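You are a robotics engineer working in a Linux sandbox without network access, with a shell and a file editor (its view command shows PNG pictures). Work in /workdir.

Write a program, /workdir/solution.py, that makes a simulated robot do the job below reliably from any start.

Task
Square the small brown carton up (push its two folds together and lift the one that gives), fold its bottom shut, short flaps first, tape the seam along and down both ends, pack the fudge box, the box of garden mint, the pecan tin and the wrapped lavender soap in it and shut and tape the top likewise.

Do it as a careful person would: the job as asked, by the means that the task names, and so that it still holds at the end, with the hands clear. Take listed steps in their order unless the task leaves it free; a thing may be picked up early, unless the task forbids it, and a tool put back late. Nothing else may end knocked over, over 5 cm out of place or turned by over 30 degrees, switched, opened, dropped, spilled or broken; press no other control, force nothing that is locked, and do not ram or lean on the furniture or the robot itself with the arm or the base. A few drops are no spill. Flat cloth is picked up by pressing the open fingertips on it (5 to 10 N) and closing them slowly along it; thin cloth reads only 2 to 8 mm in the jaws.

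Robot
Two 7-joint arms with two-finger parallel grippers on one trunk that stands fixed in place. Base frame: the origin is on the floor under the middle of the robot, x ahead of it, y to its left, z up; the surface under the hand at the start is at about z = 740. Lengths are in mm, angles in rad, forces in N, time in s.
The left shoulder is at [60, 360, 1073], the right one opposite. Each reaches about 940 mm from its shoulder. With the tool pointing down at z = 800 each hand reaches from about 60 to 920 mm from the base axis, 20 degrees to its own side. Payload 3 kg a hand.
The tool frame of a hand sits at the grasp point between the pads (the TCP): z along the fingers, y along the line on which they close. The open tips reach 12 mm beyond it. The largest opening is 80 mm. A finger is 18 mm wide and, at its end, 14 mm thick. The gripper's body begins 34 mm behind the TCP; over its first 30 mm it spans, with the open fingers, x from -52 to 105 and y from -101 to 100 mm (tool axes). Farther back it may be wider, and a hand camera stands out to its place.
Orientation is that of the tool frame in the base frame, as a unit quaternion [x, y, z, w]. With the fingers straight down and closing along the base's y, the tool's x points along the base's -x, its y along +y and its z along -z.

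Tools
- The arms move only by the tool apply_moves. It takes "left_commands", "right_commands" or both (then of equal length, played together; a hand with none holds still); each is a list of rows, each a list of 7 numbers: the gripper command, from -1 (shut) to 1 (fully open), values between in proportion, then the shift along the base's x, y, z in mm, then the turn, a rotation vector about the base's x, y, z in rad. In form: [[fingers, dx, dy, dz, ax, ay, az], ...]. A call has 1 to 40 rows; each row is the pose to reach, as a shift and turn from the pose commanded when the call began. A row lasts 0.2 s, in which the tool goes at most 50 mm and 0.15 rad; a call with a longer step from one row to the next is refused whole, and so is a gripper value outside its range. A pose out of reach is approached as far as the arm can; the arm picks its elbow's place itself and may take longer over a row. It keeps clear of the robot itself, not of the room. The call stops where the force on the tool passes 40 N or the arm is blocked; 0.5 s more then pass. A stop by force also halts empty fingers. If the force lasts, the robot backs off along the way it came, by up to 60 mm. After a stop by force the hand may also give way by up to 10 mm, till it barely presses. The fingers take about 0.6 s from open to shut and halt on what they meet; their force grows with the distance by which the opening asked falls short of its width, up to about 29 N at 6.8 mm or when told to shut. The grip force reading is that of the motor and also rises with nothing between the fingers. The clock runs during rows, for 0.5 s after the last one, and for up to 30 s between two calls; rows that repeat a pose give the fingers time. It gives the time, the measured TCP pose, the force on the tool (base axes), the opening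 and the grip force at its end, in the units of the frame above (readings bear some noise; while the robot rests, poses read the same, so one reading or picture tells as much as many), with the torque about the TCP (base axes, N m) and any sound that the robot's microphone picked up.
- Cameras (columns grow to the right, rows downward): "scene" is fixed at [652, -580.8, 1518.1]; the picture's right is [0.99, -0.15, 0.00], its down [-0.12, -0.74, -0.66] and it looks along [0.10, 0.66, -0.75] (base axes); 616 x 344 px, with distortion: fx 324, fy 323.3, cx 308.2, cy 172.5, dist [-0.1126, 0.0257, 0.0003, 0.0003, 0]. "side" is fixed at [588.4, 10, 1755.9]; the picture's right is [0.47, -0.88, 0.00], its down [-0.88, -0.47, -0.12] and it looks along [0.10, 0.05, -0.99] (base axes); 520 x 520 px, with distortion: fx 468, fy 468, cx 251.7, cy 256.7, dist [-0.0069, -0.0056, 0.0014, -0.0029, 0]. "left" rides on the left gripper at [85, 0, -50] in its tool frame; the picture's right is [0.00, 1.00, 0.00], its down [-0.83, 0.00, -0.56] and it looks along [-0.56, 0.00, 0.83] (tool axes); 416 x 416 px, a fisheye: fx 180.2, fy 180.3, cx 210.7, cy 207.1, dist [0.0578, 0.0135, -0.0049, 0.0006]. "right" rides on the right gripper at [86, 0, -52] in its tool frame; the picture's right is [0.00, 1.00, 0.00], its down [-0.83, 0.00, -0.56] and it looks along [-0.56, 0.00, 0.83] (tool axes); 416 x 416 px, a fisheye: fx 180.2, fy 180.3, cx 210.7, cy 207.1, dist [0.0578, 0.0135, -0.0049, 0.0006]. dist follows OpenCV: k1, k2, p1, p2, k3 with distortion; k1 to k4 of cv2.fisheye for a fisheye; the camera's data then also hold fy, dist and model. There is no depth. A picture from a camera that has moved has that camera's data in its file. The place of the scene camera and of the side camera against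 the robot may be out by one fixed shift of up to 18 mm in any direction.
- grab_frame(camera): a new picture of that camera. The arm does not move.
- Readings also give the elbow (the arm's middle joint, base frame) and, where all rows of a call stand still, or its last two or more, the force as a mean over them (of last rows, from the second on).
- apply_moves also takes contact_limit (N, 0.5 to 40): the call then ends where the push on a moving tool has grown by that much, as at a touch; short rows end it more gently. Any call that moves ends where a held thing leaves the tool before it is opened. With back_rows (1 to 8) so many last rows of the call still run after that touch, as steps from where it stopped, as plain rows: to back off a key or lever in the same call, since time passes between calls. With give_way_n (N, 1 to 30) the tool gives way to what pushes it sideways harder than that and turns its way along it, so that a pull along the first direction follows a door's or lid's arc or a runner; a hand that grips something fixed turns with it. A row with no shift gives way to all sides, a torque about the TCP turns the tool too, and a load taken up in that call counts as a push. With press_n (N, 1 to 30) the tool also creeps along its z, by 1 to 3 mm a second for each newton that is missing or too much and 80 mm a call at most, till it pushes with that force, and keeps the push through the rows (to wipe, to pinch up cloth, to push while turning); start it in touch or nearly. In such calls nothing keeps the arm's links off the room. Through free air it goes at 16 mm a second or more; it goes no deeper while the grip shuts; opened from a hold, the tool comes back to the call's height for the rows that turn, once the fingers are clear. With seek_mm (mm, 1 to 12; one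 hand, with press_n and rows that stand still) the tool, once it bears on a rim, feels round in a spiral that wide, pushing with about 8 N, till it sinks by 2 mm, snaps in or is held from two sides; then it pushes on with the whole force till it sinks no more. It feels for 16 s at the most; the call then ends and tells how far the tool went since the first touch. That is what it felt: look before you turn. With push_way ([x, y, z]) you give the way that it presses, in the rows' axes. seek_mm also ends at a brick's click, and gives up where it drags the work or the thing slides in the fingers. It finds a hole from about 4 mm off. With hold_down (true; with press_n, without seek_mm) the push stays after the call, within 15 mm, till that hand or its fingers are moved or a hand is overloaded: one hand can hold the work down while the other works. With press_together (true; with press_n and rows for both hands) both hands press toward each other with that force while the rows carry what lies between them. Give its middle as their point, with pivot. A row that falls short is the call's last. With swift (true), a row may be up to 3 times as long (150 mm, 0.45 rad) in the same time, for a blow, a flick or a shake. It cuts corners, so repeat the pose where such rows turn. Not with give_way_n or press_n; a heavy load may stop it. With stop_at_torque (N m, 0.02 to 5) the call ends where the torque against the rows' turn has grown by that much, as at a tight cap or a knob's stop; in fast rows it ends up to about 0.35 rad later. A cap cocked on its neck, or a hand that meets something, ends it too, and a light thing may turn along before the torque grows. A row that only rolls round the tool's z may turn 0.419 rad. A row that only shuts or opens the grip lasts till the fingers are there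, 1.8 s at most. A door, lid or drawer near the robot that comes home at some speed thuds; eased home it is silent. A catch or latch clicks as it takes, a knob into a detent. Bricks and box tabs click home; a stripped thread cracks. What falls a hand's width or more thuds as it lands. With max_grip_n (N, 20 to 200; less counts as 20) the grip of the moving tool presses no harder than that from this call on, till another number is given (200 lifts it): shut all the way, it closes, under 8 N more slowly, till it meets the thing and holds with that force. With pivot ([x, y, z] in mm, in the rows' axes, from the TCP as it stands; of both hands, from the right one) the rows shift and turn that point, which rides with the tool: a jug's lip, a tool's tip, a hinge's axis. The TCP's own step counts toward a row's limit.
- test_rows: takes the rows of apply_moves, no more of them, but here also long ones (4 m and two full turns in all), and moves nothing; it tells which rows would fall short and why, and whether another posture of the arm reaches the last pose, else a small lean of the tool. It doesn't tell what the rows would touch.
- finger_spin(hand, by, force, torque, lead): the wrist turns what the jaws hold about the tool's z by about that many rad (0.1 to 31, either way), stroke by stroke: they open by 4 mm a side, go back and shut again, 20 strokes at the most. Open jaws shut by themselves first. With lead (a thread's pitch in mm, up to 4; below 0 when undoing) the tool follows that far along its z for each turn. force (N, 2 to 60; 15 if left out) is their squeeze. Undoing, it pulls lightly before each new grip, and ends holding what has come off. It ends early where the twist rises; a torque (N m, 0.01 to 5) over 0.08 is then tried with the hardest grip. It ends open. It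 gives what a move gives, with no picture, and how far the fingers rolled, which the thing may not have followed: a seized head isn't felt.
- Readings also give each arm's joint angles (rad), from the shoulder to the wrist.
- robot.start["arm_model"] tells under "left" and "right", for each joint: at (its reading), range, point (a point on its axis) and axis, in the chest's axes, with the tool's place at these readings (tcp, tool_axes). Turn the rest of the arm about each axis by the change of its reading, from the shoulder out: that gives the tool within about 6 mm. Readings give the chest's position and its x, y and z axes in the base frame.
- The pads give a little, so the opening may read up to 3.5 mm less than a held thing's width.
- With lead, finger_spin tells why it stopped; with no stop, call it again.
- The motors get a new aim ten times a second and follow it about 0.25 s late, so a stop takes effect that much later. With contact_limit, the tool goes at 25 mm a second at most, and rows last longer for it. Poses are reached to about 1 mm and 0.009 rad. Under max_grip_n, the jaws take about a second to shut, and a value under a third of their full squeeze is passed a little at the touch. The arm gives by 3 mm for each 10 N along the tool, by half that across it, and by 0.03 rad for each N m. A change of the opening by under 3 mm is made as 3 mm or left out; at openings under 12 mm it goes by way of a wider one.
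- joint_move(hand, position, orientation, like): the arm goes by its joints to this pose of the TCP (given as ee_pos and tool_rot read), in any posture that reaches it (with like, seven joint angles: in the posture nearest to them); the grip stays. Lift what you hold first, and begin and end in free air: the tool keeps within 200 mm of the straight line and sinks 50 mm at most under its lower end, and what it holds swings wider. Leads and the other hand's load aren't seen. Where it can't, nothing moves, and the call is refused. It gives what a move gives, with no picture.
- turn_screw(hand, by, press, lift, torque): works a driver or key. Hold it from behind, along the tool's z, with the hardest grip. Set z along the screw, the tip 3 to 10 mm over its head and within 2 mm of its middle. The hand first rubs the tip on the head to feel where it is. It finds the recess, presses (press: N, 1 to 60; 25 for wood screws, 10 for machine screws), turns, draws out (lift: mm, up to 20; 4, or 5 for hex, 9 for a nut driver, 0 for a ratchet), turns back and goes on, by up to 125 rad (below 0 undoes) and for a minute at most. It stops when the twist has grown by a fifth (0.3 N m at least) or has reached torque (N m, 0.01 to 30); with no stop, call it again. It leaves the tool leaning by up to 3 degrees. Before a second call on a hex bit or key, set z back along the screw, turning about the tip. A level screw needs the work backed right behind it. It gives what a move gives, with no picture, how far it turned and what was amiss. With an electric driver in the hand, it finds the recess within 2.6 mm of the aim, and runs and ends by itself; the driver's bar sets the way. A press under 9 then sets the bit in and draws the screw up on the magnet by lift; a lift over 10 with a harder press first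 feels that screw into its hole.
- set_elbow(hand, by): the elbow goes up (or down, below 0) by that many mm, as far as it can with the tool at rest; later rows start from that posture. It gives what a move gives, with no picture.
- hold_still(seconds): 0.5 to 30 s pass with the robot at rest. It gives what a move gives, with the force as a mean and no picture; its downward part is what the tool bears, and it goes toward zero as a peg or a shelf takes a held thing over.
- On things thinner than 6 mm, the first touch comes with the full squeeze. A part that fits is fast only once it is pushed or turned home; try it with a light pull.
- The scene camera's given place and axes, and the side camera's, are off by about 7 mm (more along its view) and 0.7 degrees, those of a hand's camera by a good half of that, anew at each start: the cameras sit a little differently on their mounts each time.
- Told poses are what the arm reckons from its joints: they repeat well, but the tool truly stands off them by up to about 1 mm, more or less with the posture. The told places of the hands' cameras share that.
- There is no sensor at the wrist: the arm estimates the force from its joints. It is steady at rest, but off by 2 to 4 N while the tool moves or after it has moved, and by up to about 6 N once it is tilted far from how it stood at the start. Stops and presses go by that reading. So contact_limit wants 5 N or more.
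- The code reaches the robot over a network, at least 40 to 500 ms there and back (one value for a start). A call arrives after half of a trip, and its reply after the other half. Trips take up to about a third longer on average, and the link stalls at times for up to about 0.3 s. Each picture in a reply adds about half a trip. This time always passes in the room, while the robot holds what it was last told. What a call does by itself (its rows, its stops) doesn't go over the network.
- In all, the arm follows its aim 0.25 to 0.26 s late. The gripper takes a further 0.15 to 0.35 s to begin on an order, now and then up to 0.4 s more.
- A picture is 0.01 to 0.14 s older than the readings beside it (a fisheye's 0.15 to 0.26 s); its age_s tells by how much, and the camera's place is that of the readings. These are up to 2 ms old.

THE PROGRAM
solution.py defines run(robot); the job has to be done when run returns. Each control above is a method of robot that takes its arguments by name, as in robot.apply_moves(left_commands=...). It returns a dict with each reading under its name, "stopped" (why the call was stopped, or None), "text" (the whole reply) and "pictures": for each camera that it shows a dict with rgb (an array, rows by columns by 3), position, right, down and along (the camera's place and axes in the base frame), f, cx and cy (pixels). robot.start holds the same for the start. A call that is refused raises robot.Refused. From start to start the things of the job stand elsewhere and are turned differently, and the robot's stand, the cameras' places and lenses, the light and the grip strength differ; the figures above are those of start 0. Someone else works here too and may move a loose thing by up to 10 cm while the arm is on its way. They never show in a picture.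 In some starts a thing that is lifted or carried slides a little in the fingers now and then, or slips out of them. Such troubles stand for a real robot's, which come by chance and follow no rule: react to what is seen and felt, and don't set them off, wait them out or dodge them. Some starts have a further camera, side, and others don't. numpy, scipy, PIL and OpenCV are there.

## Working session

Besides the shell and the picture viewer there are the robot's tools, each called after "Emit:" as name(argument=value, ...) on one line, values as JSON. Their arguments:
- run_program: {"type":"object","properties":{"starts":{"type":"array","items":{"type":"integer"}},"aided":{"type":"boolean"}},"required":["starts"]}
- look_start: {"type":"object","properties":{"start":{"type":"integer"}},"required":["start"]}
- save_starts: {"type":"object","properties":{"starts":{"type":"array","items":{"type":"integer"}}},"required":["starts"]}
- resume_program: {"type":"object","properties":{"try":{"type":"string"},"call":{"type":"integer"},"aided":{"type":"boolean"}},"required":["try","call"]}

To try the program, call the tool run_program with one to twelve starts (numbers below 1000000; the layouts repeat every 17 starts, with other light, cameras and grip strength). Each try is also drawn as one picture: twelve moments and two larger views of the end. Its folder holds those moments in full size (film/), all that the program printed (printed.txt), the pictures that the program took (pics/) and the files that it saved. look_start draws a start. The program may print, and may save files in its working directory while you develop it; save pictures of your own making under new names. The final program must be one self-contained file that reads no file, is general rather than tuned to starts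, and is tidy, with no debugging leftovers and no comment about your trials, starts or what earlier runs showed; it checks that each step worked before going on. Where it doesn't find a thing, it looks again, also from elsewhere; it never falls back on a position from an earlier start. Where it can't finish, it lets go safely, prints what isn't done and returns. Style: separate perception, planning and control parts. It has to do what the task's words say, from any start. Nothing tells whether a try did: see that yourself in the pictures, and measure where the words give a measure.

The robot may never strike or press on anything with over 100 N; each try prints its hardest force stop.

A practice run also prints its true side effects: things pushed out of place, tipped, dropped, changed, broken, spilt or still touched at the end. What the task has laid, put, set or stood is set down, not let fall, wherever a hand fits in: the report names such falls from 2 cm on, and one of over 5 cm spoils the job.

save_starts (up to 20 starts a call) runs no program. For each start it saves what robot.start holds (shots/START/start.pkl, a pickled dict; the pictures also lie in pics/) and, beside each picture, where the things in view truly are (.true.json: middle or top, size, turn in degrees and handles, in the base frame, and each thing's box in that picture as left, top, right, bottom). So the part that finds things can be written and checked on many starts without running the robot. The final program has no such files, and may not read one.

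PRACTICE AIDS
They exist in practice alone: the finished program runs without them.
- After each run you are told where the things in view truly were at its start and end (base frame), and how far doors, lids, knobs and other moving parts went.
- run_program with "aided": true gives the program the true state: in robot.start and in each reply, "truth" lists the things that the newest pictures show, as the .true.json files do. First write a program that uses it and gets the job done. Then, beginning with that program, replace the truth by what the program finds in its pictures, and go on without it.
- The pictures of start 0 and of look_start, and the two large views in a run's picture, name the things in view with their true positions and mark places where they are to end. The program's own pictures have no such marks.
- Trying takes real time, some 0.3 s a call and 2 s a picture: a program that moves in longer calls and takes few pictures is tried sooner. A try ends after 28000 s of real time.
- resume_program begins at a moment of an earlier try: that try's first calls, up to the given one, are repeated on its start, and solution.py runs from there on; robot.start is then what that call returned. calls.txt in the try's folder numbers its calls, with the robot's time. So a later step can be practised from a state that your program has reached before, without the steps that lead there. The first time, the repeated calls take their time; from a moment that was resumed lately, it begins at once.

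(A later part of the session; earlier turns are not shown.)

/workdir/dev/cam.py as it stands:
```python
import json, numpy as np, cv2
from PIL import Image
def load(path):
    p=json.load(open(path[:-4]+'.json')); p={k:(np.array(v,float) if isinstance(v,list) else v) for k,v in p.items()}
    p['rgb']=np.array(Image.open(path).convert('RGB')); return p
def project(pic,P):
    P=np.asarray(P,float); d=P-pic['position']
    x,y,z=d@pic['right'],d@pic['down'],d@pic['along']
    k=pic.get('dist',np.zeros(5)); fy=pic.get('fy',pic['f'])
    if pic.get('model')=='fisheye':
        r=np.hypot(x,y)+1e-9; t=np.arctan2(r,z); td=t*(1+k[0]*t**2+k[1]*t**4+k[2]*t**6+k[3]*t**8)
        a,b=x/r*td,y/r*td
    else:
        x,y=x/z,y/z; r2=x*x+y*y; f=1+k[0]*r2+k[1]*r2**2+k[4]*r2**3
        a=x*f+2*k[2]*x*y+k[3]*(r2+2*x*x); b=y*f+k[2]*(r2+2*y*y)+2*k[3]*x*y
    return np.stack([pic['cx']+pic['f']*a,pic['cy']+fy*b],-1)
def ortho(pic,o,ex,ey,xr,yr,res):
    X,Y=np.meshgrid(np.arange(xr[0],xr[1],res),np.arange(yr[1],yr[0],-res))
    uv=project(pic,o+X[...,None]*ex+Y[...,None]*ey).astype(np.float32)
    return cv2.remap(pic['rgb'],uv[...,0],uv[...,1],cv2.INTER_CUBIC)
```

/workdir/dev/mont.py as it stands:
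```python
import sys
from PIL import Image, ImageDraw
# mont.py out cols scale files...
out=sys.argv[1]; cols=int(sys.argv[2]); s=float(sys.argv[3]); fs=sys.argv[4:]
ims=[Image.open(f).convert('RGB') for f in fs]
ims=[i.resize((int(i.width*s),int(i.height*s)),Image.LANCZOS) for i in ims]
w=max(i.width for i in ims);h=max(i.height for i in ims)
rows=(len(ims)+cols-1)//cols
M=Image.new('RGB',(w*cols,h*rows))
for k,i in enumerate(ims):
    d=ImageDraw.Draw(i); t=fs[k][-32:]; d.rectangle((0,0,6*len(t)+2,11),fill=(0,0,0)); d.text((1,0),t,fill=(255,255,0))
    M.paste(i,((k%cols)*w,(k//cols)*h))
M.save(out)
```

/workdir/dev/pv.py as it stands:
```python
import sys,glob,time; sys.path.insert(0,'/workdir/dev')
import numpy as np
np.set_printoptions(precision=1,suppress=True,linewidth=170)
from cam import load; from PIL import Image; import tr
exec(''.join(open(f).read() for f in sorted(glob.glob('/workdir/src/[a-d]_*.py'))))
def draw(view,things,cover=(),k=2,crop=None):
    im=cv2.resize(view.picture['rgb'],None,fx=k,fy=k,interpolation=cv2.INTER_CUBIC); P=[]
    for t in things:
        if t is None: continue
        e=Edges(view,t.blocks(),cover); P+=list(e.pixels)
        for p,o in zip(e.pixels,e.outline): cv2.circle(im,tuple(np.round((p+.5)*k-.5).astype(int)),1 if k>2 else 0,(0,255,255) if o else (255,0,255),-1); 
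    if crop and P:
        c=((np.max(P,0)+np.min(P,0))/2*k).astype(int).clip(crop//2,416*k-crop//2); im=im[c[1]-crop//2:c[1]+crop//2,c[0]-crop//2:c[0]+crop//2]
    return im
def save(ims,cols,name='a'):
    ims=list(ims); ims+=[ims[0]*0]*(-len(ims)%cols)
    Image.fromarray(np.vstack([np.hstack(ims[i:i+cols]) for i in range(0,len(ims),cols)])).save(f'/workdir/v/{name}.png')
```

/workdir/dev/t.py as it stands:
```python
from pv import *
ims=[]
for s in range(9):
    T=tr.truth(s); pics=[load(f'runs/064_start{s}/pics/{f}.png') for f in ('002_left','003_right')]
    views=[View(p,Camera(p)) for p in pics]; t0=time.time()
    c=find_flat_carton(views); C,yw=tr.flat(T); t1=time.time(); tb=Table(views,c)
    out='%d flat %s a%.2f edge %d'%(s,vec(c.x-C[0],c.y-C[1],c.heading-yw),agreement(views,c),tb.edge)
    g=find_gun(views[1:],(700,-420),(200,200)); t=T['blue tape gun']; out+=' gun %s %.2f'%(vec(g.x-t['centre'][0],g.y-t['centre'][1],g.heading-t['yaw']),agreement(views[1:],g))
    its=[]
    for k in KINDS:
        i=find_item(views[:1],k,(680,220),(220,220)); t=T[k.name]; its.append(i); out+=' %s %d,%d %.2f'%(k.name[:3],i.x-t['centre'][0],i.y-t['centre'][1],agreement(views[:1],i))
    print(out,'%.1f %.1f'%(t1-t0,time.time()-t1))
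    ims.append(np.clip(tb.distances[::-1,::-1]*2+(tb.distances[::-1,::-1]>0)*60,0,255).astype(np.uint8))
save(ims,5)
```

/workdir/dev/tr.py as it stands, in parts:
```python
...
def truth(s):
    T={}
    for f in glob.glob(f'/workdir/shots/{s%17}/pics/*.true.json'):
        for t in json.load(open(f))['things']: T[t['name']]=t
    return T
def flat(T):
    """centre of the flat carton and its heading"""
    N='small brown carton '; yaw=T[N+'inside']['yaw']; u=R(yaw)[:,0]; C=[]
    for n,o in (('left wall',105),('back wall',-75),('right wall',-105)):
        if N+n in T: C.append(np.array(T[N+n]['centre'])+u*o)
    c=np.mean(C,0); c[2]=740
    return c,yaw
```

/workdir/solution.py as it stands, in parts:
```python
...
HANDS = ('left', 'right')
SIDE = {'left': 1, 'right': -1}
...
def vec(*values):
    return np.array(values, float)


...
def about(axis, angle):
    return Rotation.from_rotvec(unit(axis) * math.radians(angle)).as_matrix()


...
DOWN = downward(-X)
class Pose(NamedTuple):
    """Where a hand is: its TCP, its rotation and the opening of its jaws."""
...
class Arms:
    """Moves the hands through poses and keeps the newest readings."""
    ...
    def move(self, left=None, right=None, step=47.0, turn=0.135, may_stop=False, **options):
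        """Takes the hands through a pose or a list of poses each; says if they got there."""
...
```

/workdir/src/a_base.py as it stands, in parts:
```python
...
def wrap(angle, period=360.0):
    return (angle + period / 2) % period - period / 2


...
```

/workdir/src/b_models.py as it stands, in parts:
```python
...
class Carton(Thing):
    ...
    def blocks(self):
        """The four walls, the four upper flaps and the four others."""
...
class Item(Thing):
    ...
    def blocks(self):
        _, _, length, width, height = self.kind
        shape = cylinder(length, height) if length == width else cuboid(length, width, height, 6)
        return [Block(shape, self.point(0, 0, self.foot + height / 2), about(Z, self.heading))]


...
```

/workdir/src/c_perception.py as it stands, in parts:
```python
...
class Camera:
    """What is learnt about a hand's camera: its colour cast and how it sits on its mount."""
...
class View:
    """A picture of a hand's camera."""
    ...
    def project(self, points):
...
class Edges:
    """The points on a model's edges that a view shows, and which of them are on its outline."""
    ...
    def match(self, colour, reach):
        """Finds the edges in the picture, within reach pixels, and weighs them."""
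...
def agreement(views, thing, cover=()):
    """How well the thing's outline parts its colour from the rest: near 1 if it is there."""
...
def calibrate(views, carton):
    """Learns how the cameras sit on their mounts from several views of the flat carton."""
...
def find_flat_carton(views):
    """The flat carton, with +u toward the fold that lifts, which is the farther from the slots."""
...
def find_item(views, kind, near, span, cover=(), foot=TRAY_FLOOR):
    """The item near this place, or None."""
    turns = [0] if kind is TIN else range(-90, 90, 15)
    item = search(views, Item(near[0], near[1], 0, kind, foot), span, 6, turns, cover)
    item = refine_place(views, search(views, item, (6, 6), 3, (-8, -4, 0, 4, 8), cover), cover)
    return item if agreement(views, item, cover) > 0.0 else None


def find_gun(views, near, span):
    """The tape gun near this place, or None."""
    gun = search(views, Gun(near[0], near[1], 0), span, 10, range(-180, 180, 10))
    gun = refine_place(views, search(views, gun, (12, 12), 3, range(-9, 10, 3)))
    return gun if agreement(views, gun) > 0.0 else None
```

```bash
cd /workdir; python - <<'E'
s=open('dev/t.py').read()
s=s.replace("t=T['blue tape gun'];","D={'centre':[0,0],'yaw':0}; t=T.get('blue tape gun',D);").replace("T[k.name]","T.get(k.name,D)")
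open('dev/t.py','w').write(s)
E
python dev/t.py
```

```text
0 flat [-0.3  1.2  0.3] a0.93 edge 556 gun [-4.8 11.5  0.9] 0.60 fud 4,-4 0.96 box 15,-1 0.25 pec 0,-4 0.53 wra 0,0 0.77 0.8 1.9
1 flat [ 0.4 -2.9  0.4] a0.79 edge 548 gun [ 762.  -551.5   13.5] 0.65 fud -7,-3 0.90 box 16,3 0.05 pec -8,-1 0.47 wra -9,-3 0.63 0.8 1.9
2 flat [-2.   0.7 -0.5] a0.91 edge 456 gun [ 665.6 -474.    13. ] 0.65 fud 5,-2 0.98 box 2,0 0.71 pec 2,-1 0.62 wra 3,5 0.63 0.8 1.8
3 flat [3.2 1.  0.8] a0.88 edge 508 gun [ 706.1 -372.2   12.8] 0.35 fud 0,-2 0.99 box 12,3 0.18 pec 0,-1 0.34 wra 6,-2 0.56 0.7 1.7
4 flat [ 0.3 -0.1  0.5] a0.80 edge 456 gun [ 665.3 -501.2    3.2] 0.61 fud 0,4 0.99 box 16,7 0.20 pec 0,2 0.49 wra 9,3 0.57 0.8 1.7
5 flat [-2.  -4.  -0.3] a0.94 edge 452 gun [ 689.2 -327.8    9.9] 0.43 fud -4,-5 0.98 box 3,3 0.14 pec -3,-5 0.31 wra -1,2 0.51 0.8 1.7
6 flat [ 0.8 -6.7 -0.4] a0.72 edge 460 gun [-5.   7.6  2.4] 0.52 fud -7,-1 0.99 box 1,3 0.31 pec -8,-3 0.53 wra -3,-5 0.73 0.8 1.7
7 flat [-0.5 -4.3 -0.4] a0.84 edge 456 gun [ 634.4 -490.4    9.4] 0.59 fud 3,-6 0.99 box 16,-1 0.11 pec 1,-8 0.49 wra 9,-6 0.54 1.0 1.9
8 flat [-3.   1.5 -0.4] a0.73 edge 452 gun [ 660.8 -480.2   -0.9] 0.62 fud -1,-1 0.98 box -1,-1 0.37 pec -7,0 0.41 wra -1,4 0.57 0.8 1.7
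```

```bash
cd /workdir; cat > dev/survey.py <<'E'


import json
def run(robot):
    a=Arms(robot); T={t['name']:t for t in robot.start.get('truth') or []}; cams={}
    def look():
        vs=[]
        for h in HANDS:
            o=robot.grab_frame(camera=h); T.update({t['name']:t for t in o.get('truth') or []}); p=o['pictures'][h]
            vs.append(View(p,cams.setdefault(h,Camera(p))))
        return vs
    a.move(Pose(vec(620,170,1170),DOWN,80),Pose(vec(620,-300,1170),DOWN,80)); vs=look()
    c=find_flat_carton(vs); c=c.centre
    def near(h,p):
        s=vec(60,360*SIDE[h],p[2]); d=p-s; return s+d*min(1,760/np.linalg.norm(d))
    for z,tw in ((1000,90),(900,160),(900,20)):
        a.move(*[Pose(near(h,vec(c[0]-15,c[1]+175*SIDE[h],z)),about(Z,-SIDE[h]*tw)@DOWN,80) for h in HANDS]); look()
    t=find_item(vs[:1],FUDGE,(680,220),(220,220)); t2=find_item(vs[:1],TIN,(680,220),(220,220)); g=find_gun(vs[1:],(700,-420),(200,200))
    a.move(Pose(vec((t.x+t2.x)/2+50,(t.y+t2.y)/2,930),DOWN,80),Pose(vec(g.x+50,g.y,930),DOWN,80)); look()
    a.move(Pose(vec((t.x+t2.x)/2,(t.y+t2.y)/2-40,930),about(Z,-90)@DOWN,80),Pose(vec(g.x,g.y+40,930),about(Z,90)@DOWN,80)); look()
    json.dump(T,open('truth.json','w'))
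    print(np.round(a.reading['left_joint angles'],2),np.round(a.reading['right_joint angles'],2),a.reading['time_s'])
E
cat src/[a-e]_*.py dev/survey.py > solution.py
```

```text
(no output)
```

Emit:
run_program(starts=[1], aided=true)

```text
start 1: the program ran to its end; ended at 21 s after 18 calls; force stops 0; side effects: none; picture: runs/065_start1/film.png
truly, at the start (base frame, mm): small brown carton middle [771.0, -168.0, 742.0], turned -99.0 degrees; fudge box middle [731.0, 179.0, 760.0], turned -87.0 degrees; small brown carton inside top [727.0, -161.0, 818.0], turned -99.0 degrees; box of garden mint middle [831.0, 184.0, 764.0], turned -87.0 degrees; pecan tin middle [736.0, 82.0, 763.0], turned -87.0 degrees; wrapped lavender soap middle [831.0, 87.0, 757.0], turned -87.0 degrees; small brown carton back bottom flap middle [660.0, -302.0, 751.0], turned to 0.0 degrees (shut 90.0, open 0.0); small brown carton front bottom flap middle [683.0, -154.0, 742.0], turned to 0.0 degrees (shut 90.0, open 0.0); small brown carton left bottom flap middle [692.0, -125.0, 748.0], turned to 0.0 degrees (shut 90.0, open 0.0); wooden gift tray middle [783.0, 137.0, 745.0], turned -87.0 degrees; small brown carton back wall middle [748.0, -316.0, 751.0], turned to 178.0 degrees (shut 90.0, open 0.0); small brown carton left wall middle [776.0, -138.0, 748.0], turned to 2.0 degrees (shut 90.0, open 0.0); lid middle [750.0, 510.0, 1010.0], turned 90.0 degrees; water bottle middle [750.0, 510.0, 906.0], turned 90.0 degrees; small brown carton back top flap middle [835.0, -330.0, 751.0], turned to 0.0 degrees (shut 90.0, open 0.0); small brown carton front top flap middle [859.0, -182.0, 742.0], turned to 0.0 degrees (shut 90.0, open 0.0)
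truly, at the end (base frame, mm): small brown carton middle [771.0, -168.0, 742.0], turned -99.0 degrees; fudge box middle [731.0, 179.0, 760.0], turned -87.0 degrees; small brown carton inside top [727.0, -161.0, 818.0], turned -99.0 degrees; box of garden mint middle [831.0, 184.0, 764.0], turned -87.0 degrees; pecan tin middle [736.0, 82.0, 763.0], turned -87.0 degrees; wrapped lavender soap middle [831.0, 87.0, 757.0], turned -87.0 degrees; blue tape gun middle [762.0, -558.0, 769.0], turned 11.0 degrees; wooden gift tray middle [783.0, 137.0, 745.0], turned -87.0 degrees; small brown carton right top flap middle [827.0, -359.0, 744.0], turned to -0.0 degrees (shut 90.0, open 0.0); small brown carton right wall middle [743.0, -346.0, 744.0], turned to 2.0 degrees (shut 90.0, open 0.0); small brown carton back wall middle [748.0, -316.0, 751.0], turned to 178.0 degrees (shut 90.0, open 0.0); small brown carton back top flap middle [835.0, -330.0, 751.0], turned to 0.0 degrees (shut 90.0, open 0.0); small brown carton right bottom flap middle [659.0, -332.0, 744.0], turned to -0.0 degrees (shut 90.0, open 0.0); small brown carton left bottom flap middle [692.0, -125.0, 748.0], turned to 0.0 degrees (shut 90.0, open 0.0); small brown carton back bottom flap middle [660.0, -302.0, 751.0], turned to 0.0 degrees (shut 90.0, open 0.0); small brown carton left wall middle [776.0, -138.0, 748.0], turned to 2.0 degrees (shut 90.0, open 0.0)
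truly, parts that move: small brown carton back bottom flap turns from 90 (shut) to 0 (open) degrees: 0 at the start, 0 to 0 on the way, 0 at the end; small brown carton front bottom flap turns from 90 (shut) to 0 (open) degrees: 0 at the start, 0 to 0 on the way, 0 at the end; small brown carton left bottom flap turns from 90 (shut) to 0 (open) degrees: 0 at the start, 0 to 0 on the way, 0 at the end; small brown carton back wall turns from 90 (shut) to 0 (open) degrees: 178 at the start, 178 to 178 on the way, 178 at the end; small brown carton left wall turns from 90 (shut) to 0 (open) degrees: 2 at the start, 2 to 2 on the way, 2 at the end; small brown carton back top flap turns from 90 (shut) to 0 (open) degrees: 0 at the start, 0 to 0 on the way, 0 at the end; small brown carton front top flap turns from 90 (shut) to 0 (open) degrees: 0 at the start, 0 to 0 on the way, 0 at the end; small brown carton left top flap turns from 90 (shut) to 0 (open) degrees: 0 at the start, 0 to 0 on the way, 0 at the end
[ 0.17  0.69  0.29  1.45 -0.22  1.03 -1.07] [-0.21  0.67 -0.    1.46  0.    1.01 -1.79] 20.5
```

Emit:
run_program(starts=[5,8,33,27], aided=true)

```text
start 5: the program ran to its end; ended at 20 s after 18 calls; force stops 0; side effects: none; picture: runs/066_start5/film.png
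truly, at the start (base frame, mm): small brown carton middle [612.0, -3.0, 742.0], turned -59.0 degrees; fudge box middle [712.0, 317.0, 760.0], turned 138.0 degrees; small brown carton inside top [573.0, -26.0, 818.0], turned -59.0 degrees; box of garden mint middle [644.0, 243.0, 764.0], turned 138.0 degrees; pecan tin middle [640.0, 382.0, 763.0], turned 138.0 degrees; wrapped lavender soap middle [576.0, 312.0, 757.0], turned 138.0 degrees; lid middle [650.0, 660.0, 1010.0], turned 90.0 degrees; small brown carton back bottom flap middle [612.0, -177.0, 751.0], turned to 0.0 degrees (shut 90.0, open 0.0); small brown carton front bottom flap middle [535.0, -48.0, 742.0], turned to 0.0 degrees (shut 90.0, open 0.0); small brown carton left bottom flap middle [523.0, -20.0, 748.0], turned to 0.0 degrees (shut 90.0, open 0.0); small brown carton right bottom flap middle [631.0, -201.0, 744.0], turned to -0.0 degrees (shut 90.0, open 0.0); small brown carton back wall middle [688.0, -131.0, 751.0], turned to 178.0 degrees (shut 90.0, open 0.0); small brown carton left wall middle [596.0, 23.0, 748.0], turned to 2.0 degrees (shut 90.0, open 0.0); wooden gift tray middle [645.0, 310.0, 745.0], turned 138.0 degrees; water bottle middle [650.0, 660.0, 906.0], turned 90.0 degrees; small brown carton back top flap middle [765.0, -86.0, 751.0], turned to 0.0 degrees (shut 90.0, open 0.0)
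truly, at the end (base frame, mm): small brown carton middle [612.0, -3.0, 742.0], turned -59.0 degrees; fudge box middle [712.0, 317.0, 760.0], turned 138.0 degrees; small brown carton inside top [573.0, -26.0, 818.0], turned -59.0 degrees; box of garden mint middle [644.0, 243.0, 764.0], turned 138.0 degrees; pecan tin middle [640.0, 382.0, 763.0], turned 138.0 degrees; wrapped lavender soap middle [576.0, 312.0, 757.0], turned 138.0 degrees; blue tape gun middle [694.0, -333.0, 769.0], turned 6.0 degrees; wooden gift tray middle [645.0, 310.0, 745.0], turned 138.0 degrees; small brown carton right bottom flap middle [631.0, -201.0, 744.0], turned to -0.0 degrees (shut 90.0, open 0.0); small brown carton back bottom flap middle [612.0, -177.0, 751.0], turned to 0.0 degrees (shut 90.0, open 0.0); small brown carton right wall middle [704.0, -158.0, 744.0], turned to 2.0 degrees (shut 90.0, open 0.0); small brown carton back wall middle [688.0, -131.0, 751.0], turned to 178.0 degrees (shut 90.0, open 0.0); small brown carton back top flap middle [765.0, -86.0, 751.0], turned to 0.0 degrees (shut 90.0, open 0.0); small brown carton left top flap middle [669.0, 67.0, 748.0], turned to 0.0 degrees (shut 90.0, open 0.0); small yellow t-shirt middle [912.0, 391.0, 774.0], its own corners (two of the hem, then the upper outer ends) [[912.0, 322.0, 742.0], [912.0, 379.0, 741.0], [1006.0, 420.0, 741.0], [830.0, 332.0, 745.0]], the middle of its top edge [917.0, 482.0, 741.0], 21% lying open; small brown carton front top flap middle [688.0, 43.0, 742.0], turned to 0.0 degrees (shut 90.0, open 0.0)
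truly, parts that move: small brown carton back bottom flap turns from 90 (shut) to 0 (open) degrees: 0 at the start, 0 to 0 on the way, 0 at the end; small brown carton front bottom flap turns from 90 (shut) to 0 (open) degrees: 0 at the start, 0 to 0 on the way, 0 at the end; small brown carton left bottom flap turns from 90 (shut) to 0 (open) degrees: 0 at the start, 0 to 0 on the way, 0 at the end; small brown carton right bottom flap turns from 90 (shut) to 0 (open) degrees: -0 at the start, -0 to -0 on the way, -0 at the end; small brown carton back wall turns from 90 (shut) to 0 (open) degrees: 178 at the start, 178 to 178 on the way, 178 at the end; small brown carton left wall turns from 90 (shut) to 0 (open) degrees: 2 at the start, 2 to 2 on the way, 2 at the end; small brown carton back top flap turns from 90 (shut) to 0 (open) degrees: 0 at the start, 0 to 0 on the way, 0 at the end; small brown carton left top flap turns from 90 (shut) to 0 (open) degrees: 0 at the start, 0 to 0 on the way, 0 at the end
[-0.09  0.37  0.2   1.96 -0.09  0.82 -1.42] [ 0.15  0.41 -0.04  1.88  0.02  0.84 -1.47] 19.5

start 8: the program ran to its end; ended at 20 s after 18 calls; force stops 0; side effects: none; picture: runs/066_start8/film.png
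truly, at the start (base frame, mm): small brown carton middle [624.0, -102.0, 742.0], turned -88.0 degrees; fudge box middle [643.0, 136.0, 760.0], turned 53.0 degrees; small brown carton inside top [579.0, -103.0, 818.0], turned -88.0 degrees; box of garden mint middle [564.0, 197.0, 764.0], turned 53.0 degrees; pecan tin middle [702.0, 213.0, 763.0], turned 53.0 degrees; wrapped lavender soap middle [626.0, 271.0, 757.0], turned 53.0 degrees; small brown carton front bottom flap middle [535.0, -104.0, 742.0], turned to 0.0 degrees (shut 90.0, open 0.0); small brown carton left bottom flap middle [538.0, -74.0, 748.0], turned to 0.0 degrees (shut 90.0, open 0.0); small brown carton back bottom flap middle [539.0, -254.0, 751.0], turned to 0.0 degrees (shut 90.0, open 0.0); wooden gift tray middle [631.0, 202.0, 745.0], turned 53.0 degrees; small brown carton left wall middle [623.0, -71.0, 748.0], turned to 2.0 degrees (shut 90.0, open 0.0); small brown carton back wall middle [628.0, -251.0, 751.0], turned to 178.0 degrees (shut 90.0, open 0.0); small brown carton right bottom flap middle [543.0, -284.0, 744.0], turned to -0.0 degrees (shut 90.0, open 0.0); small brown carton right wall middle [628.0, -282.0, 744.0], turned to 2.0 degrees (shut 90.0, open 0.0); small brown carton left top flap middle [708.0, -69.0, 748.0], turned to 0.0 degrees (shut 90.0, open 0.0); small brown carton front top flap middle [712.0, -99.0, 742.0], turned to 0.0 degrees (shut 90.0, open 0.0)
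truly, at the end (base frame, mm): small brown carton middle [624.0, -102.0, 742.0], turned -88.0 degrees; fudge box middle [643.0, 136.0, 760.0], turned 53.0 degrees; small brown carton inside top [579.0, -103.0, 818.0], turned -88.0 degrees; box of garden mint middle [564.0, 197.0, 764.0], turned 53.0 degrees; pecan tin middle [702.0, 213.0, 763.0], turned 53.0 degrees; wrapped lavender soap middle [626.0, 271.0, 757.0], turned 53.0 degrees; blue tape gun middle [665.0, -482.0, 769.0], turned -3.0 degrees; wooden gift tray middle [631.0, 202.0, 745.0], turned 53.0 degrees; small brown carton right wall middle [628.0, -282.0, 744.0], turned to 2.0 degrees (shut 90.0, open 0.0); small brown carton right top flap middle [713.0, -279.0, 744.0], turned to -0.0 degrees (shut 90.0, open 0.0); small brown carton back wall middle [628.0, -251.0, 751.0], turned to 178.0 degrees (shut 90.0, open 0.0); small brown carton back top flap middle [716.0, -249.0, 751.0], turned to 0.0 degrees (shut 90.0, open 0.0); small brown carton right bottom flap middle [543.0, -284.0, 744.0], turned to -0.0 degrees (shut 90.0, open 0.0); small brown carton left top flap middle [708.0, -69.0, 748.0], turned to 0.0 degrees (shut 90.0, open 0.0); small brown carton left wall middle [623.0, -71.0, 748.0], turned to 2.0 degrees (shut 90.0, open 0.0); small brown carton back bottom flap middle [539.0, -254.0, 751.0], turned to 0.0 degrees (shut 90.0, open 0.0)
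truly, parts that move: small brown carton front bottom flap turns from 90 (shut) to 0 (open) degrees: 0 at the start, 0 to 0 on the way, 0 at the end; small brown carton left bottom flap turns from 90 (shut) to 0 (open) degrees: 0 at the start, 0 to 0 on the way, 0 at the end; small brown carton back bottom flap turns from 90 (shut) to 0 (open) degrees: 0 at the start, 0 to 0 on the way, 0 at the end; small brown carton left wall turns from 90 (shut) to 0 (open) degrees: 2 at the start, 2 to 2 on the way, 2 at the end; small brown carton back wall turns from 90 (shut) to 0 (open) degrees: 178 at the start, 178 to 178 on the way, 178 at the end; small brown carton right bottom flap turns from 90 (shut) to 0 (open) degrees: -0 at the start, -0 to -0 on the way, -0 at the end; small brown carton right wall turns from 90 (shut) to 0 (open) degrees: 2 at the start, 2 to 2 on the way, 2 at the end; small brown carton left top flap turns from 90 (shut) to 0 (open) degrees: 0 at the start, 0 to 0 on the way, 0 at the end
[ 0.12  0.48  0.26  1.8  -0.16  0.88 -1.12] [-0.    0.35 -0.14  1.99  0.06  0.81 -1.74] 20.0

start 33: the program ran to its end; ended at 28 s after 18 calls; force stops 0; side effects: none; picture: runs/066_start33/film.png
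truly, at the start (base frame, mm): small brown carton middle [607.0, -87.0, 742.0], turned -6.0 degrees; fudge box middle [634.0, 135.0, 760.0], turned 46.0 degrees; small brown carton inside top [602.0, -131.0, 818.0], turned -6.0 degrees; box of garden mint middle [562.0, 204.0, 764.0], turned 46.0 degrees; pecan tin middle [701.0, 205.0, 763.0], turned 46.0 degrees; wrapped lavender soap middle [633.0, 271.0, 757.0], turned 46.0 degrees; wooden gift tray middle [629.0, 202.0, 745.0], turned 46.0 degrees; small brown carton left bottom flap middle [568.0, -168.0, 748.0], turned to 0.0 degrees (shut 90.0, open 0.0); small brown carton front bottom flap middle [597.0, -175.0, 742.0], turned to 0.0 degrees (shut 90.0, open 0.0); small brown carton left wall middle [577.0, -84.0, 748.0], turned to 2.0 degrees (shut 90.0, open 0.0); small brown carton back bottom flap middle [746.0, -191.0, 751.0], turned to 0.0 degrees (shut 90.0, open 0.0); small brown carton left top flap middle [586.0, 1.0, 748.0], turned to 0.0 degrees (shut 90.0, open 0.0); small brown carton front top flap middle [616.0, 2.0, 742.0], turned to 0.0 degrees (shut 90.0, open 0.0); small brown carton back wall middle [756.0, -102.0, 751.0], turned to 178.0 degrees (shut 90.0, open 0.0); small brown carton back top flap middle [765.0, -14.0, 751.0], turned to 0.0 degrees (shut 90.0, open 0.0); water bottle middle [650.0, 560.0, 906.0], turned 90.0 degrees
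truly, at the end (base frame, mm): small brown carton middle [607.0, -87.0, 742.0], turned -6.0 degrees; fudge box middle [634.0, 135.0, 760.0], turned 46.0 degrees; small brown carton inside top [602.0, -131.0, 818.0], turned -6.0 degrees; box of garden mint middle [562.0, 204.0, 764.0], turned 46.0 degrees; pecan tin middle [701.0, 205.0, 763.0], turned 46.0 degrees; wrapped lavender soap middle [633.0, 271.0, 757.0], turned 46.0 degrees; blue tape gun middle [664.0, -464.0, 769.0], turned -4.0 degrees; wooden gift tray middle [629.0, 202.0, 745.0], turned 46.0 degrees; small brown carton front top flap middle [616.0, 2.0, 742.0], turned to 0.0 degrees (shut 90.0, open 0.0); small brown carton left top flap middle [586.0, 1.0, 748.0], turned to 0.0 degrees (shut 90.0, open 0.0); small brown carton back top flap middle [765.0, -14.0, 751.0], turned to 0.0 degrees (shut 90.0, open 0.0); small brown carton right top flap middle [795.0, -21.0, 744.0], turned to -0.0 degrees (shut 90.0, open 0.0); small brown carton left wall middle [577.0, -84.0, 748.0], turned to 2.0 degrees (shut 90.0, open 0.0); small brown carton back bottom flap middle [746.0, -191.0, 751.0], turned to 0.0 degrees (shut 90.0, open 0.0); small brown carton back wall middle [756.0, -102.0, 751.0], turned to 178.0 degrees (shut 90.0, open 0.0); small brown carton front bottom flap middle [597.0, -175.0, 742.0], turned to 0.0 degrees (shut 90.0, open 0.0)
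truly, parts that move: small brown carton left bottom flap turns from 90 (shut) to 0 (open) degrees: 0 at the start, 0 to 0 on the way, 0 at the end; small brown carton front bottom flap turns from 90 (shut) to 0 (open) degrees: 0 at the start, 0 to 0 on the way, 0 at the end; small brown carton left wall turns from 90 (shut) to 0 (open) degrees: 2 at the start, 2 to 2 on the way, 2 at the end; small brown carton back bottom flap turns from 90 (shut) to 0 (open) degrees: 0 at the start, 0 to 0 on the way, 0 at the end; small brown carton left top flap turns from 90 (shut) to 0 (open) degrees: 0 at the start, 0 to 0 on the way, 0 at the end; small brown carton front top flap turns from 90 (shut) to 0 (open) degrees: 0 at the start, 0 to 0 on the way, 0 at the end; small brown carton back wall turns from 90 (shut) to 0 (open) degrees: 178 at the start, 178 to 178 on the way, 178 at the end; small brown carton back top flap turns from 90 (shut) to 0 (open) degrees: 0 at the start, 0 to 0 on the way, 0 at the end
[ 0.16  0.46  0.23  1.82 -0.13  0.88 -1.12] [-0.1   0.33  0.    2.01 -0.    0.8  -1.66] 26.3

start 27: the program ran to its end; ended at 22 s after 18 calls; force stops 0; side effects: none; picture: runs/066_start27/film.png
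truly, at the start (base frame, mm): small brown carton middle [616.0, -111.0, 742.0], turned -98.0 degrees; fudge box middle [689.0, 176.0, 760.0], turned 115.0 degrees; small brown carton inside top [572.0, -105.0, 818.0], turned -98.0 degrees; box of garden mint middle [599.0, 133.0, 764.0], turned 115.0 degrees; pecan tin middle [648.0, 263.0, 763.0], turned 115.0 degrees; wrapped lavender soap middle [562.0, 223.0, 757.0], turned 115.0 degrees; small brown carton back wall middle [596.0, -259.0, 751.0], turned to 178.0 degrees (shut 90.0, open 0.0); small brown carton back top flap middle [684.0, -271.0, 751.0], turned to 0.0 degrees (shut 90.0, open 0.0); lid middle [650.0, 560.0, 1010.0], turned 90.0 degrees; small brown carton back bottom flap middle [508.0, -247.0, 751.0], turned to 0.0 degrees (shut 90.0, open 0.0); blue tape gun middle [684.0, -480.0, 769.0], turned -1.0 degrees; water bottle middle [650.0, 560.0, 906.0], turned 90.0 degrees; wooden gift tray middle [625.0, 195.0, 745.0], turned 115.0 degrees; small brown carton front top flap middle [704.0, -123.0, 742.0], turned to 0.0 degrees (shut 90.0, open 0.0); small brown carton left wall middle [620.0, -81.0, 748.0], turned to 2.0 degrees (shut 90.0, open 0.0); small brown carton left top flap middle [705.0, -92.0, 748.0], turned to 0.0 degrees (shut 90.0, open 0.0)
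truly, at the end (base frame, mm): small brown carton middle [616.0, -111.0, 742.0], turned -98.0 degrees; fudge box middle [689.0, 176.0, 760.0], turned 115.0 degrees; small brown carton inside top [572.0, -105.0, 818.0], turned -98.0 degrees; box of garden mint middle [599.0, 133.0, 764.0], turned 115.0 degrees; pecan tin middle [648.0, 263.0, 763.0], turned 115.0 degrees; wrapped lavender soap middle [562.0, 223.0, 757.0], turned 115.0 degrees; blue tape gun middle [684.0, -480.0, 769.0], turned -1.0 degrees; wooden gift tray middle [625.0, 195.0, 745.0], turned 115.0 degrees; small brown carton right top flap middle [676.0, -301.0, 744.0], turned to -0.0 degrees (shut 90.0, open 0.0); small brown carton back top flap middle [684.0, -271.0, 751.0], turned to 0.0 degrees (shut 90.0, open 0.0); small brown carton right wall middle [592.0, -289.0, 744.0], turned to 2.0 degrees (shut 90.0, open 0.0); small brown carton back wall middle [596.0, -259.0, 751.0], turned to 178.0 degrees (shut 90.0, open 0.0); small brown carton right bottom flap middle [508.0, -278.0, 744.0], turned to -0.0 degrees (shut 90.0, open 0.0); small brown carton back bottom flap middle [508.0, -247.0, 751.0], turned to 0.0 degrees (shut 90.0, open 0.0); small yellow t-shirt middle [912.0, 291.0, 774.0], its own corners (two of the hem, then the upper outer ends) [[912.0, 222.0, 742.0], [912.0, 279.0, 741.0], [1006.0, 320.0, 741.0], [830.0, 232.0, 745.0]], the middle of its top edge [917.0, 382.0, 741.0], 21% lying open; small brown carton left wall middle [620.0, -81.0, 748.0], turned to 2.0 degrees (shut 90.0, open 0.0)
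truly, parts that move: small brown carton back wall turns from 90 (shut) to 0 (open) degrees: 178 at the start, 178 to 178 on the way, 178 at the end; small brown carton back top flap turns from 90 (shut) to 0 (open) degrees: 0 at the start, 0 to 0 on the way, 0 at the end; small brown carton back bottom flap turns from 90 (shut) to 0 (open) degrees: 0 at the start, 0 to 0 on the way, 0 at the end; small brown carton front top flap turns from 90 (shut) to 0 (open) degrees: 0 at the start, 0 to 0 on the way, 0 at the end; small brown carton left wall turns from 90 (shut) to 0 (open) degrees: 2 at the start, 2 to 2 on the way, 2 at the end; small brown carton left top flap turns from 90 (shut) to 0 (open) degrees: 0 at the start, 0 to 0 on the way, 0 at the end; small brown carton left bottom flap turns from 90 (shut) to 0 (open) degrees: 0 at the start, 0 to 0 on the way, 0 at the end; small brown carton front bottom flap turns from 90 (shut) to 0 (open) degrees: 0 at the start, 0 to 0 on the way, 0 at the end
[ 0.07  0.42  0.25  1.88 -0.14  0.85 -1.18] [-0.08  0.39 -0.03  1.91  0.01  0.83 -1.69] 21.8
```

```bash
cd /workdir; ls runs/066_start5/pics | grep png; python dev/mont.py v/a.png 4 0.9 $(ls runs/066_start5/pics/*.png | tail -10 | head -6) $(ls runs/066_start5/pics/*.png | tail -4 | head -2)
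```

```text
000_left.png
000_right.png
000_scene.png
000_side.png
002_left.png
003_right.png
006_left.png
007_right.png
009_left.png
010_right.png
013_left.png
014_right.png
016_left.png
017_right.png
020_left.png
021_right.png
```

```bash
cd /workdir; cat > dev/t.py <<'E'
from pv import *
import json
ims=[]
for r in ['runs/065_start1']+sorted(glob.glob('runs/066_*')):
    T=json.load(open(r+'/truth.json')); fs=sorted(glob.glob(r+'/pics/*.png'))[4:] if len(glob.glob(r+'/pics/000_side.png')) else sorted(glob.glob(r+'/pics/*.png'))[3:]
    cams={}; V=[]
    for f in fs:
        p=load(f); h=f[-8:]; V.append(View(p,cams.setdefault(h,Camera(p))))
    c=find_flat_carton(V[:2]); C,yw=tr.flat(T); t0=time.time(); c=calibrate(V[:8],c)
    print(r[5:],'flat',vec(c.x-C[0],c.y-C[1],c.heading-yw),'%.2f'%agreement(V[:8],c),*[np.round(k.mount,2).tolist() for k in cams.values()],'%.1fs'%(time.time()-t0))
    res={}
    for v in V[2:8]:
        e=Edges(v,c.blocks()); e.match('card',2); mm=((e.found-e.pixels)*e.normals).sum(1)/np.linalg.norm(v.project(e.points+e.out)-e.pixels,axis=1)
        for b,o,m,ou,w in zip(e.block,e.outline,mm,e.out,e.weights):
            if o and w>.7: res.setdefault((int(b) if b<4 else int(4+b%4),'u' if abs(ou@c.u)>abs(ou@c.v) else 'v'),[]).append(m)
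    print('    ',' '.join('%d%s:%.1f(%d)'%(*k,np.median(x),len(x)) for k,x in sorted(res.items()) if len(x)>9))
    g=find_gun(V[9::2],(V[9].eye[0]+30,V[9].eye[1]),(60,60)); t=T['blue tape gun']; out='     gun %s %.2f'%(vec(g.x-t['centre'][0],g.y-t['centre'][1],g.heading-t['yaw']),agreement(V[9::2],g)); its=[]
    for k in KINDS:
        t=T[k.name]; i=find_item(V[8::2],k,t['centre'],(60,60)); its.append(i); out+=' %s %s %.2f'%(k.name[:3],vec(i.x-t['centre'][0],i.y-t['centre'][1],wrap(i.heading-t['yaw'],90)),agreement(V[8::2],i)) if i else ' none'
    print(out)
    if '_start5' in r or '_start8' in r:
        t=T['blue tape gun']; gt=Gun(*t['centre'][:2],t['yaw'])
        ims+=[draw(V[9],[gt],k=3,crop=520),draw(V[11],[gt],k=3,crop=520),draw(V[8],its,k=3,crop=520)]
save(ims,3)
E
python dev/t.py
```

```text
065_start1 flat [-1.7  0.3 -0.1] 0.95 [-0.21, -0.45, -2.55, -0.61, 0.21, -0.24] [0.45, -6.16, -0.48, -0.27, 0.07, 0.65] 0.7s
     0u:-0.7(27) 1u:0.0(54) 2u:0.0(59) 3u:-0.4(30) 4u:-2.8(45) 5u:-1.3(83) 5v:0.0(85) 6u:-1.9(89) 6v:0.1(172) 7u:-2.3(47) 7v:0.0(81)
     gun [-6.7 10.5  0.3] 0.34 fud [-1.3 -0.5 -0.5] 0.99 box [-1.8  0.6 -0. ] 0.41 pec [ -0.7  -1.2 -40.2] 0.68 wra [ 0.   0.3 -0.5] 0.80
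066_start27 flat [ 0.  -0.6  0.5] 0.77 [5.61, 2.57, 6.12, 0.12, 0.16, -0.12] [-3.6, 3.09, -5.28, 0.19, 0.37, -0.04] 0.7s
     0u:0.6(27) 1u:1.6(52) 2u:0.9(58) 3u:1.7(30) 4u:-1.3(45) 5u:-0.4(87) 5v:0.9(117) 6u:-0.8(89) 6v:0.4(176) 7u:-0.5(48) 7v:0.0(90)
     gun [-2.3  7.1  2.6] 0.50 fud [ 0.8 -0.6  1.3] 0.96 box [ 1.1 -0.2  0.4] 0.48 pec [ 0.6  0.7 40.9] 0.92 wra [-2.6 -0.4 -1.2] 0.78
066_start33 flat [-0.2  0.5  0.2] 0.91 [1.79, 0.77, 1.46, -0.25, 0.19, -0.03] [-0.39, -1.78, 5.61, -0.28, 0.16, 0.02] 0.7s
     1u:0.0(43) 2u:-0.6(30) 5u:-0.6(53) 5v:0.5(67) 6u:-1.4(35) 6v:0.0(170) 7v:-0.4(126)
     gun [-3.5  9.7  2.5] 0.41 fud [-1.8  0.   0.3] 0.97 box [-8.4  6.8  1.2] 0.50 pec [-1.6 -0.5 40.4] 0.83 wra [-2.1  0.5 -0.7] 0.86
066_start5 flat [ 0.1 -1.5 -0.5] 0.90 [2.98, -0.76, 0.78, -0.35, -0.13, 0.12] [1.44, -1.83, 0.63, -0.21, -0.08, 0.29] 0.7s
     0u:-0.5(18) 1u:0.0(53) 2u:0.0(50) 3u:0.1(20) 4u:-2.7(27) 5u:-1.1(79) 5v:0.3(95) 6u:-2.1(70) 6v:0.5(188) 7u:-1.7(32) 7v:-0.3(92)
     gun [-6.5 10.5  0.7] 0.40 fud [-0.7 -1.8 -0.9] 0.98 box [ -0.1 -13.5  -0.6] 0.34 pec [ 0.7 -1.6  2.1] 0.95 wra [-3.  -2.3 -2.8] 0.67
066_start8 flat [ 0.3 -0.2 -0.4] 0.84 [1.48, 3.48, -5.27, -0.39, -0.19, -0.05] [-0.47, 0.18, 5.44, 0.05, 0.41, 0.41] 0.7s
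     0u:2.1(27) 1u:0.2(54) 2u:2.1(57) 3u:1.1(30) 4u:-0.5(45) 5u:-0.4(91) 5v:0.6(110) 6u:-0.4(89) 6v:0.5(183) 7u:-0.5(48) 7v:-0.3(98)
     gun [-2.3  6.6  1.6] 0.38 fud [0.2 0.6 0.2] 0.92 box [-6.1  6.2  1. ] 0.51 pec [ -0.7   0.9 -20.9] 0.75 wra [-3.7  1.5 -0.9] 0.52
```

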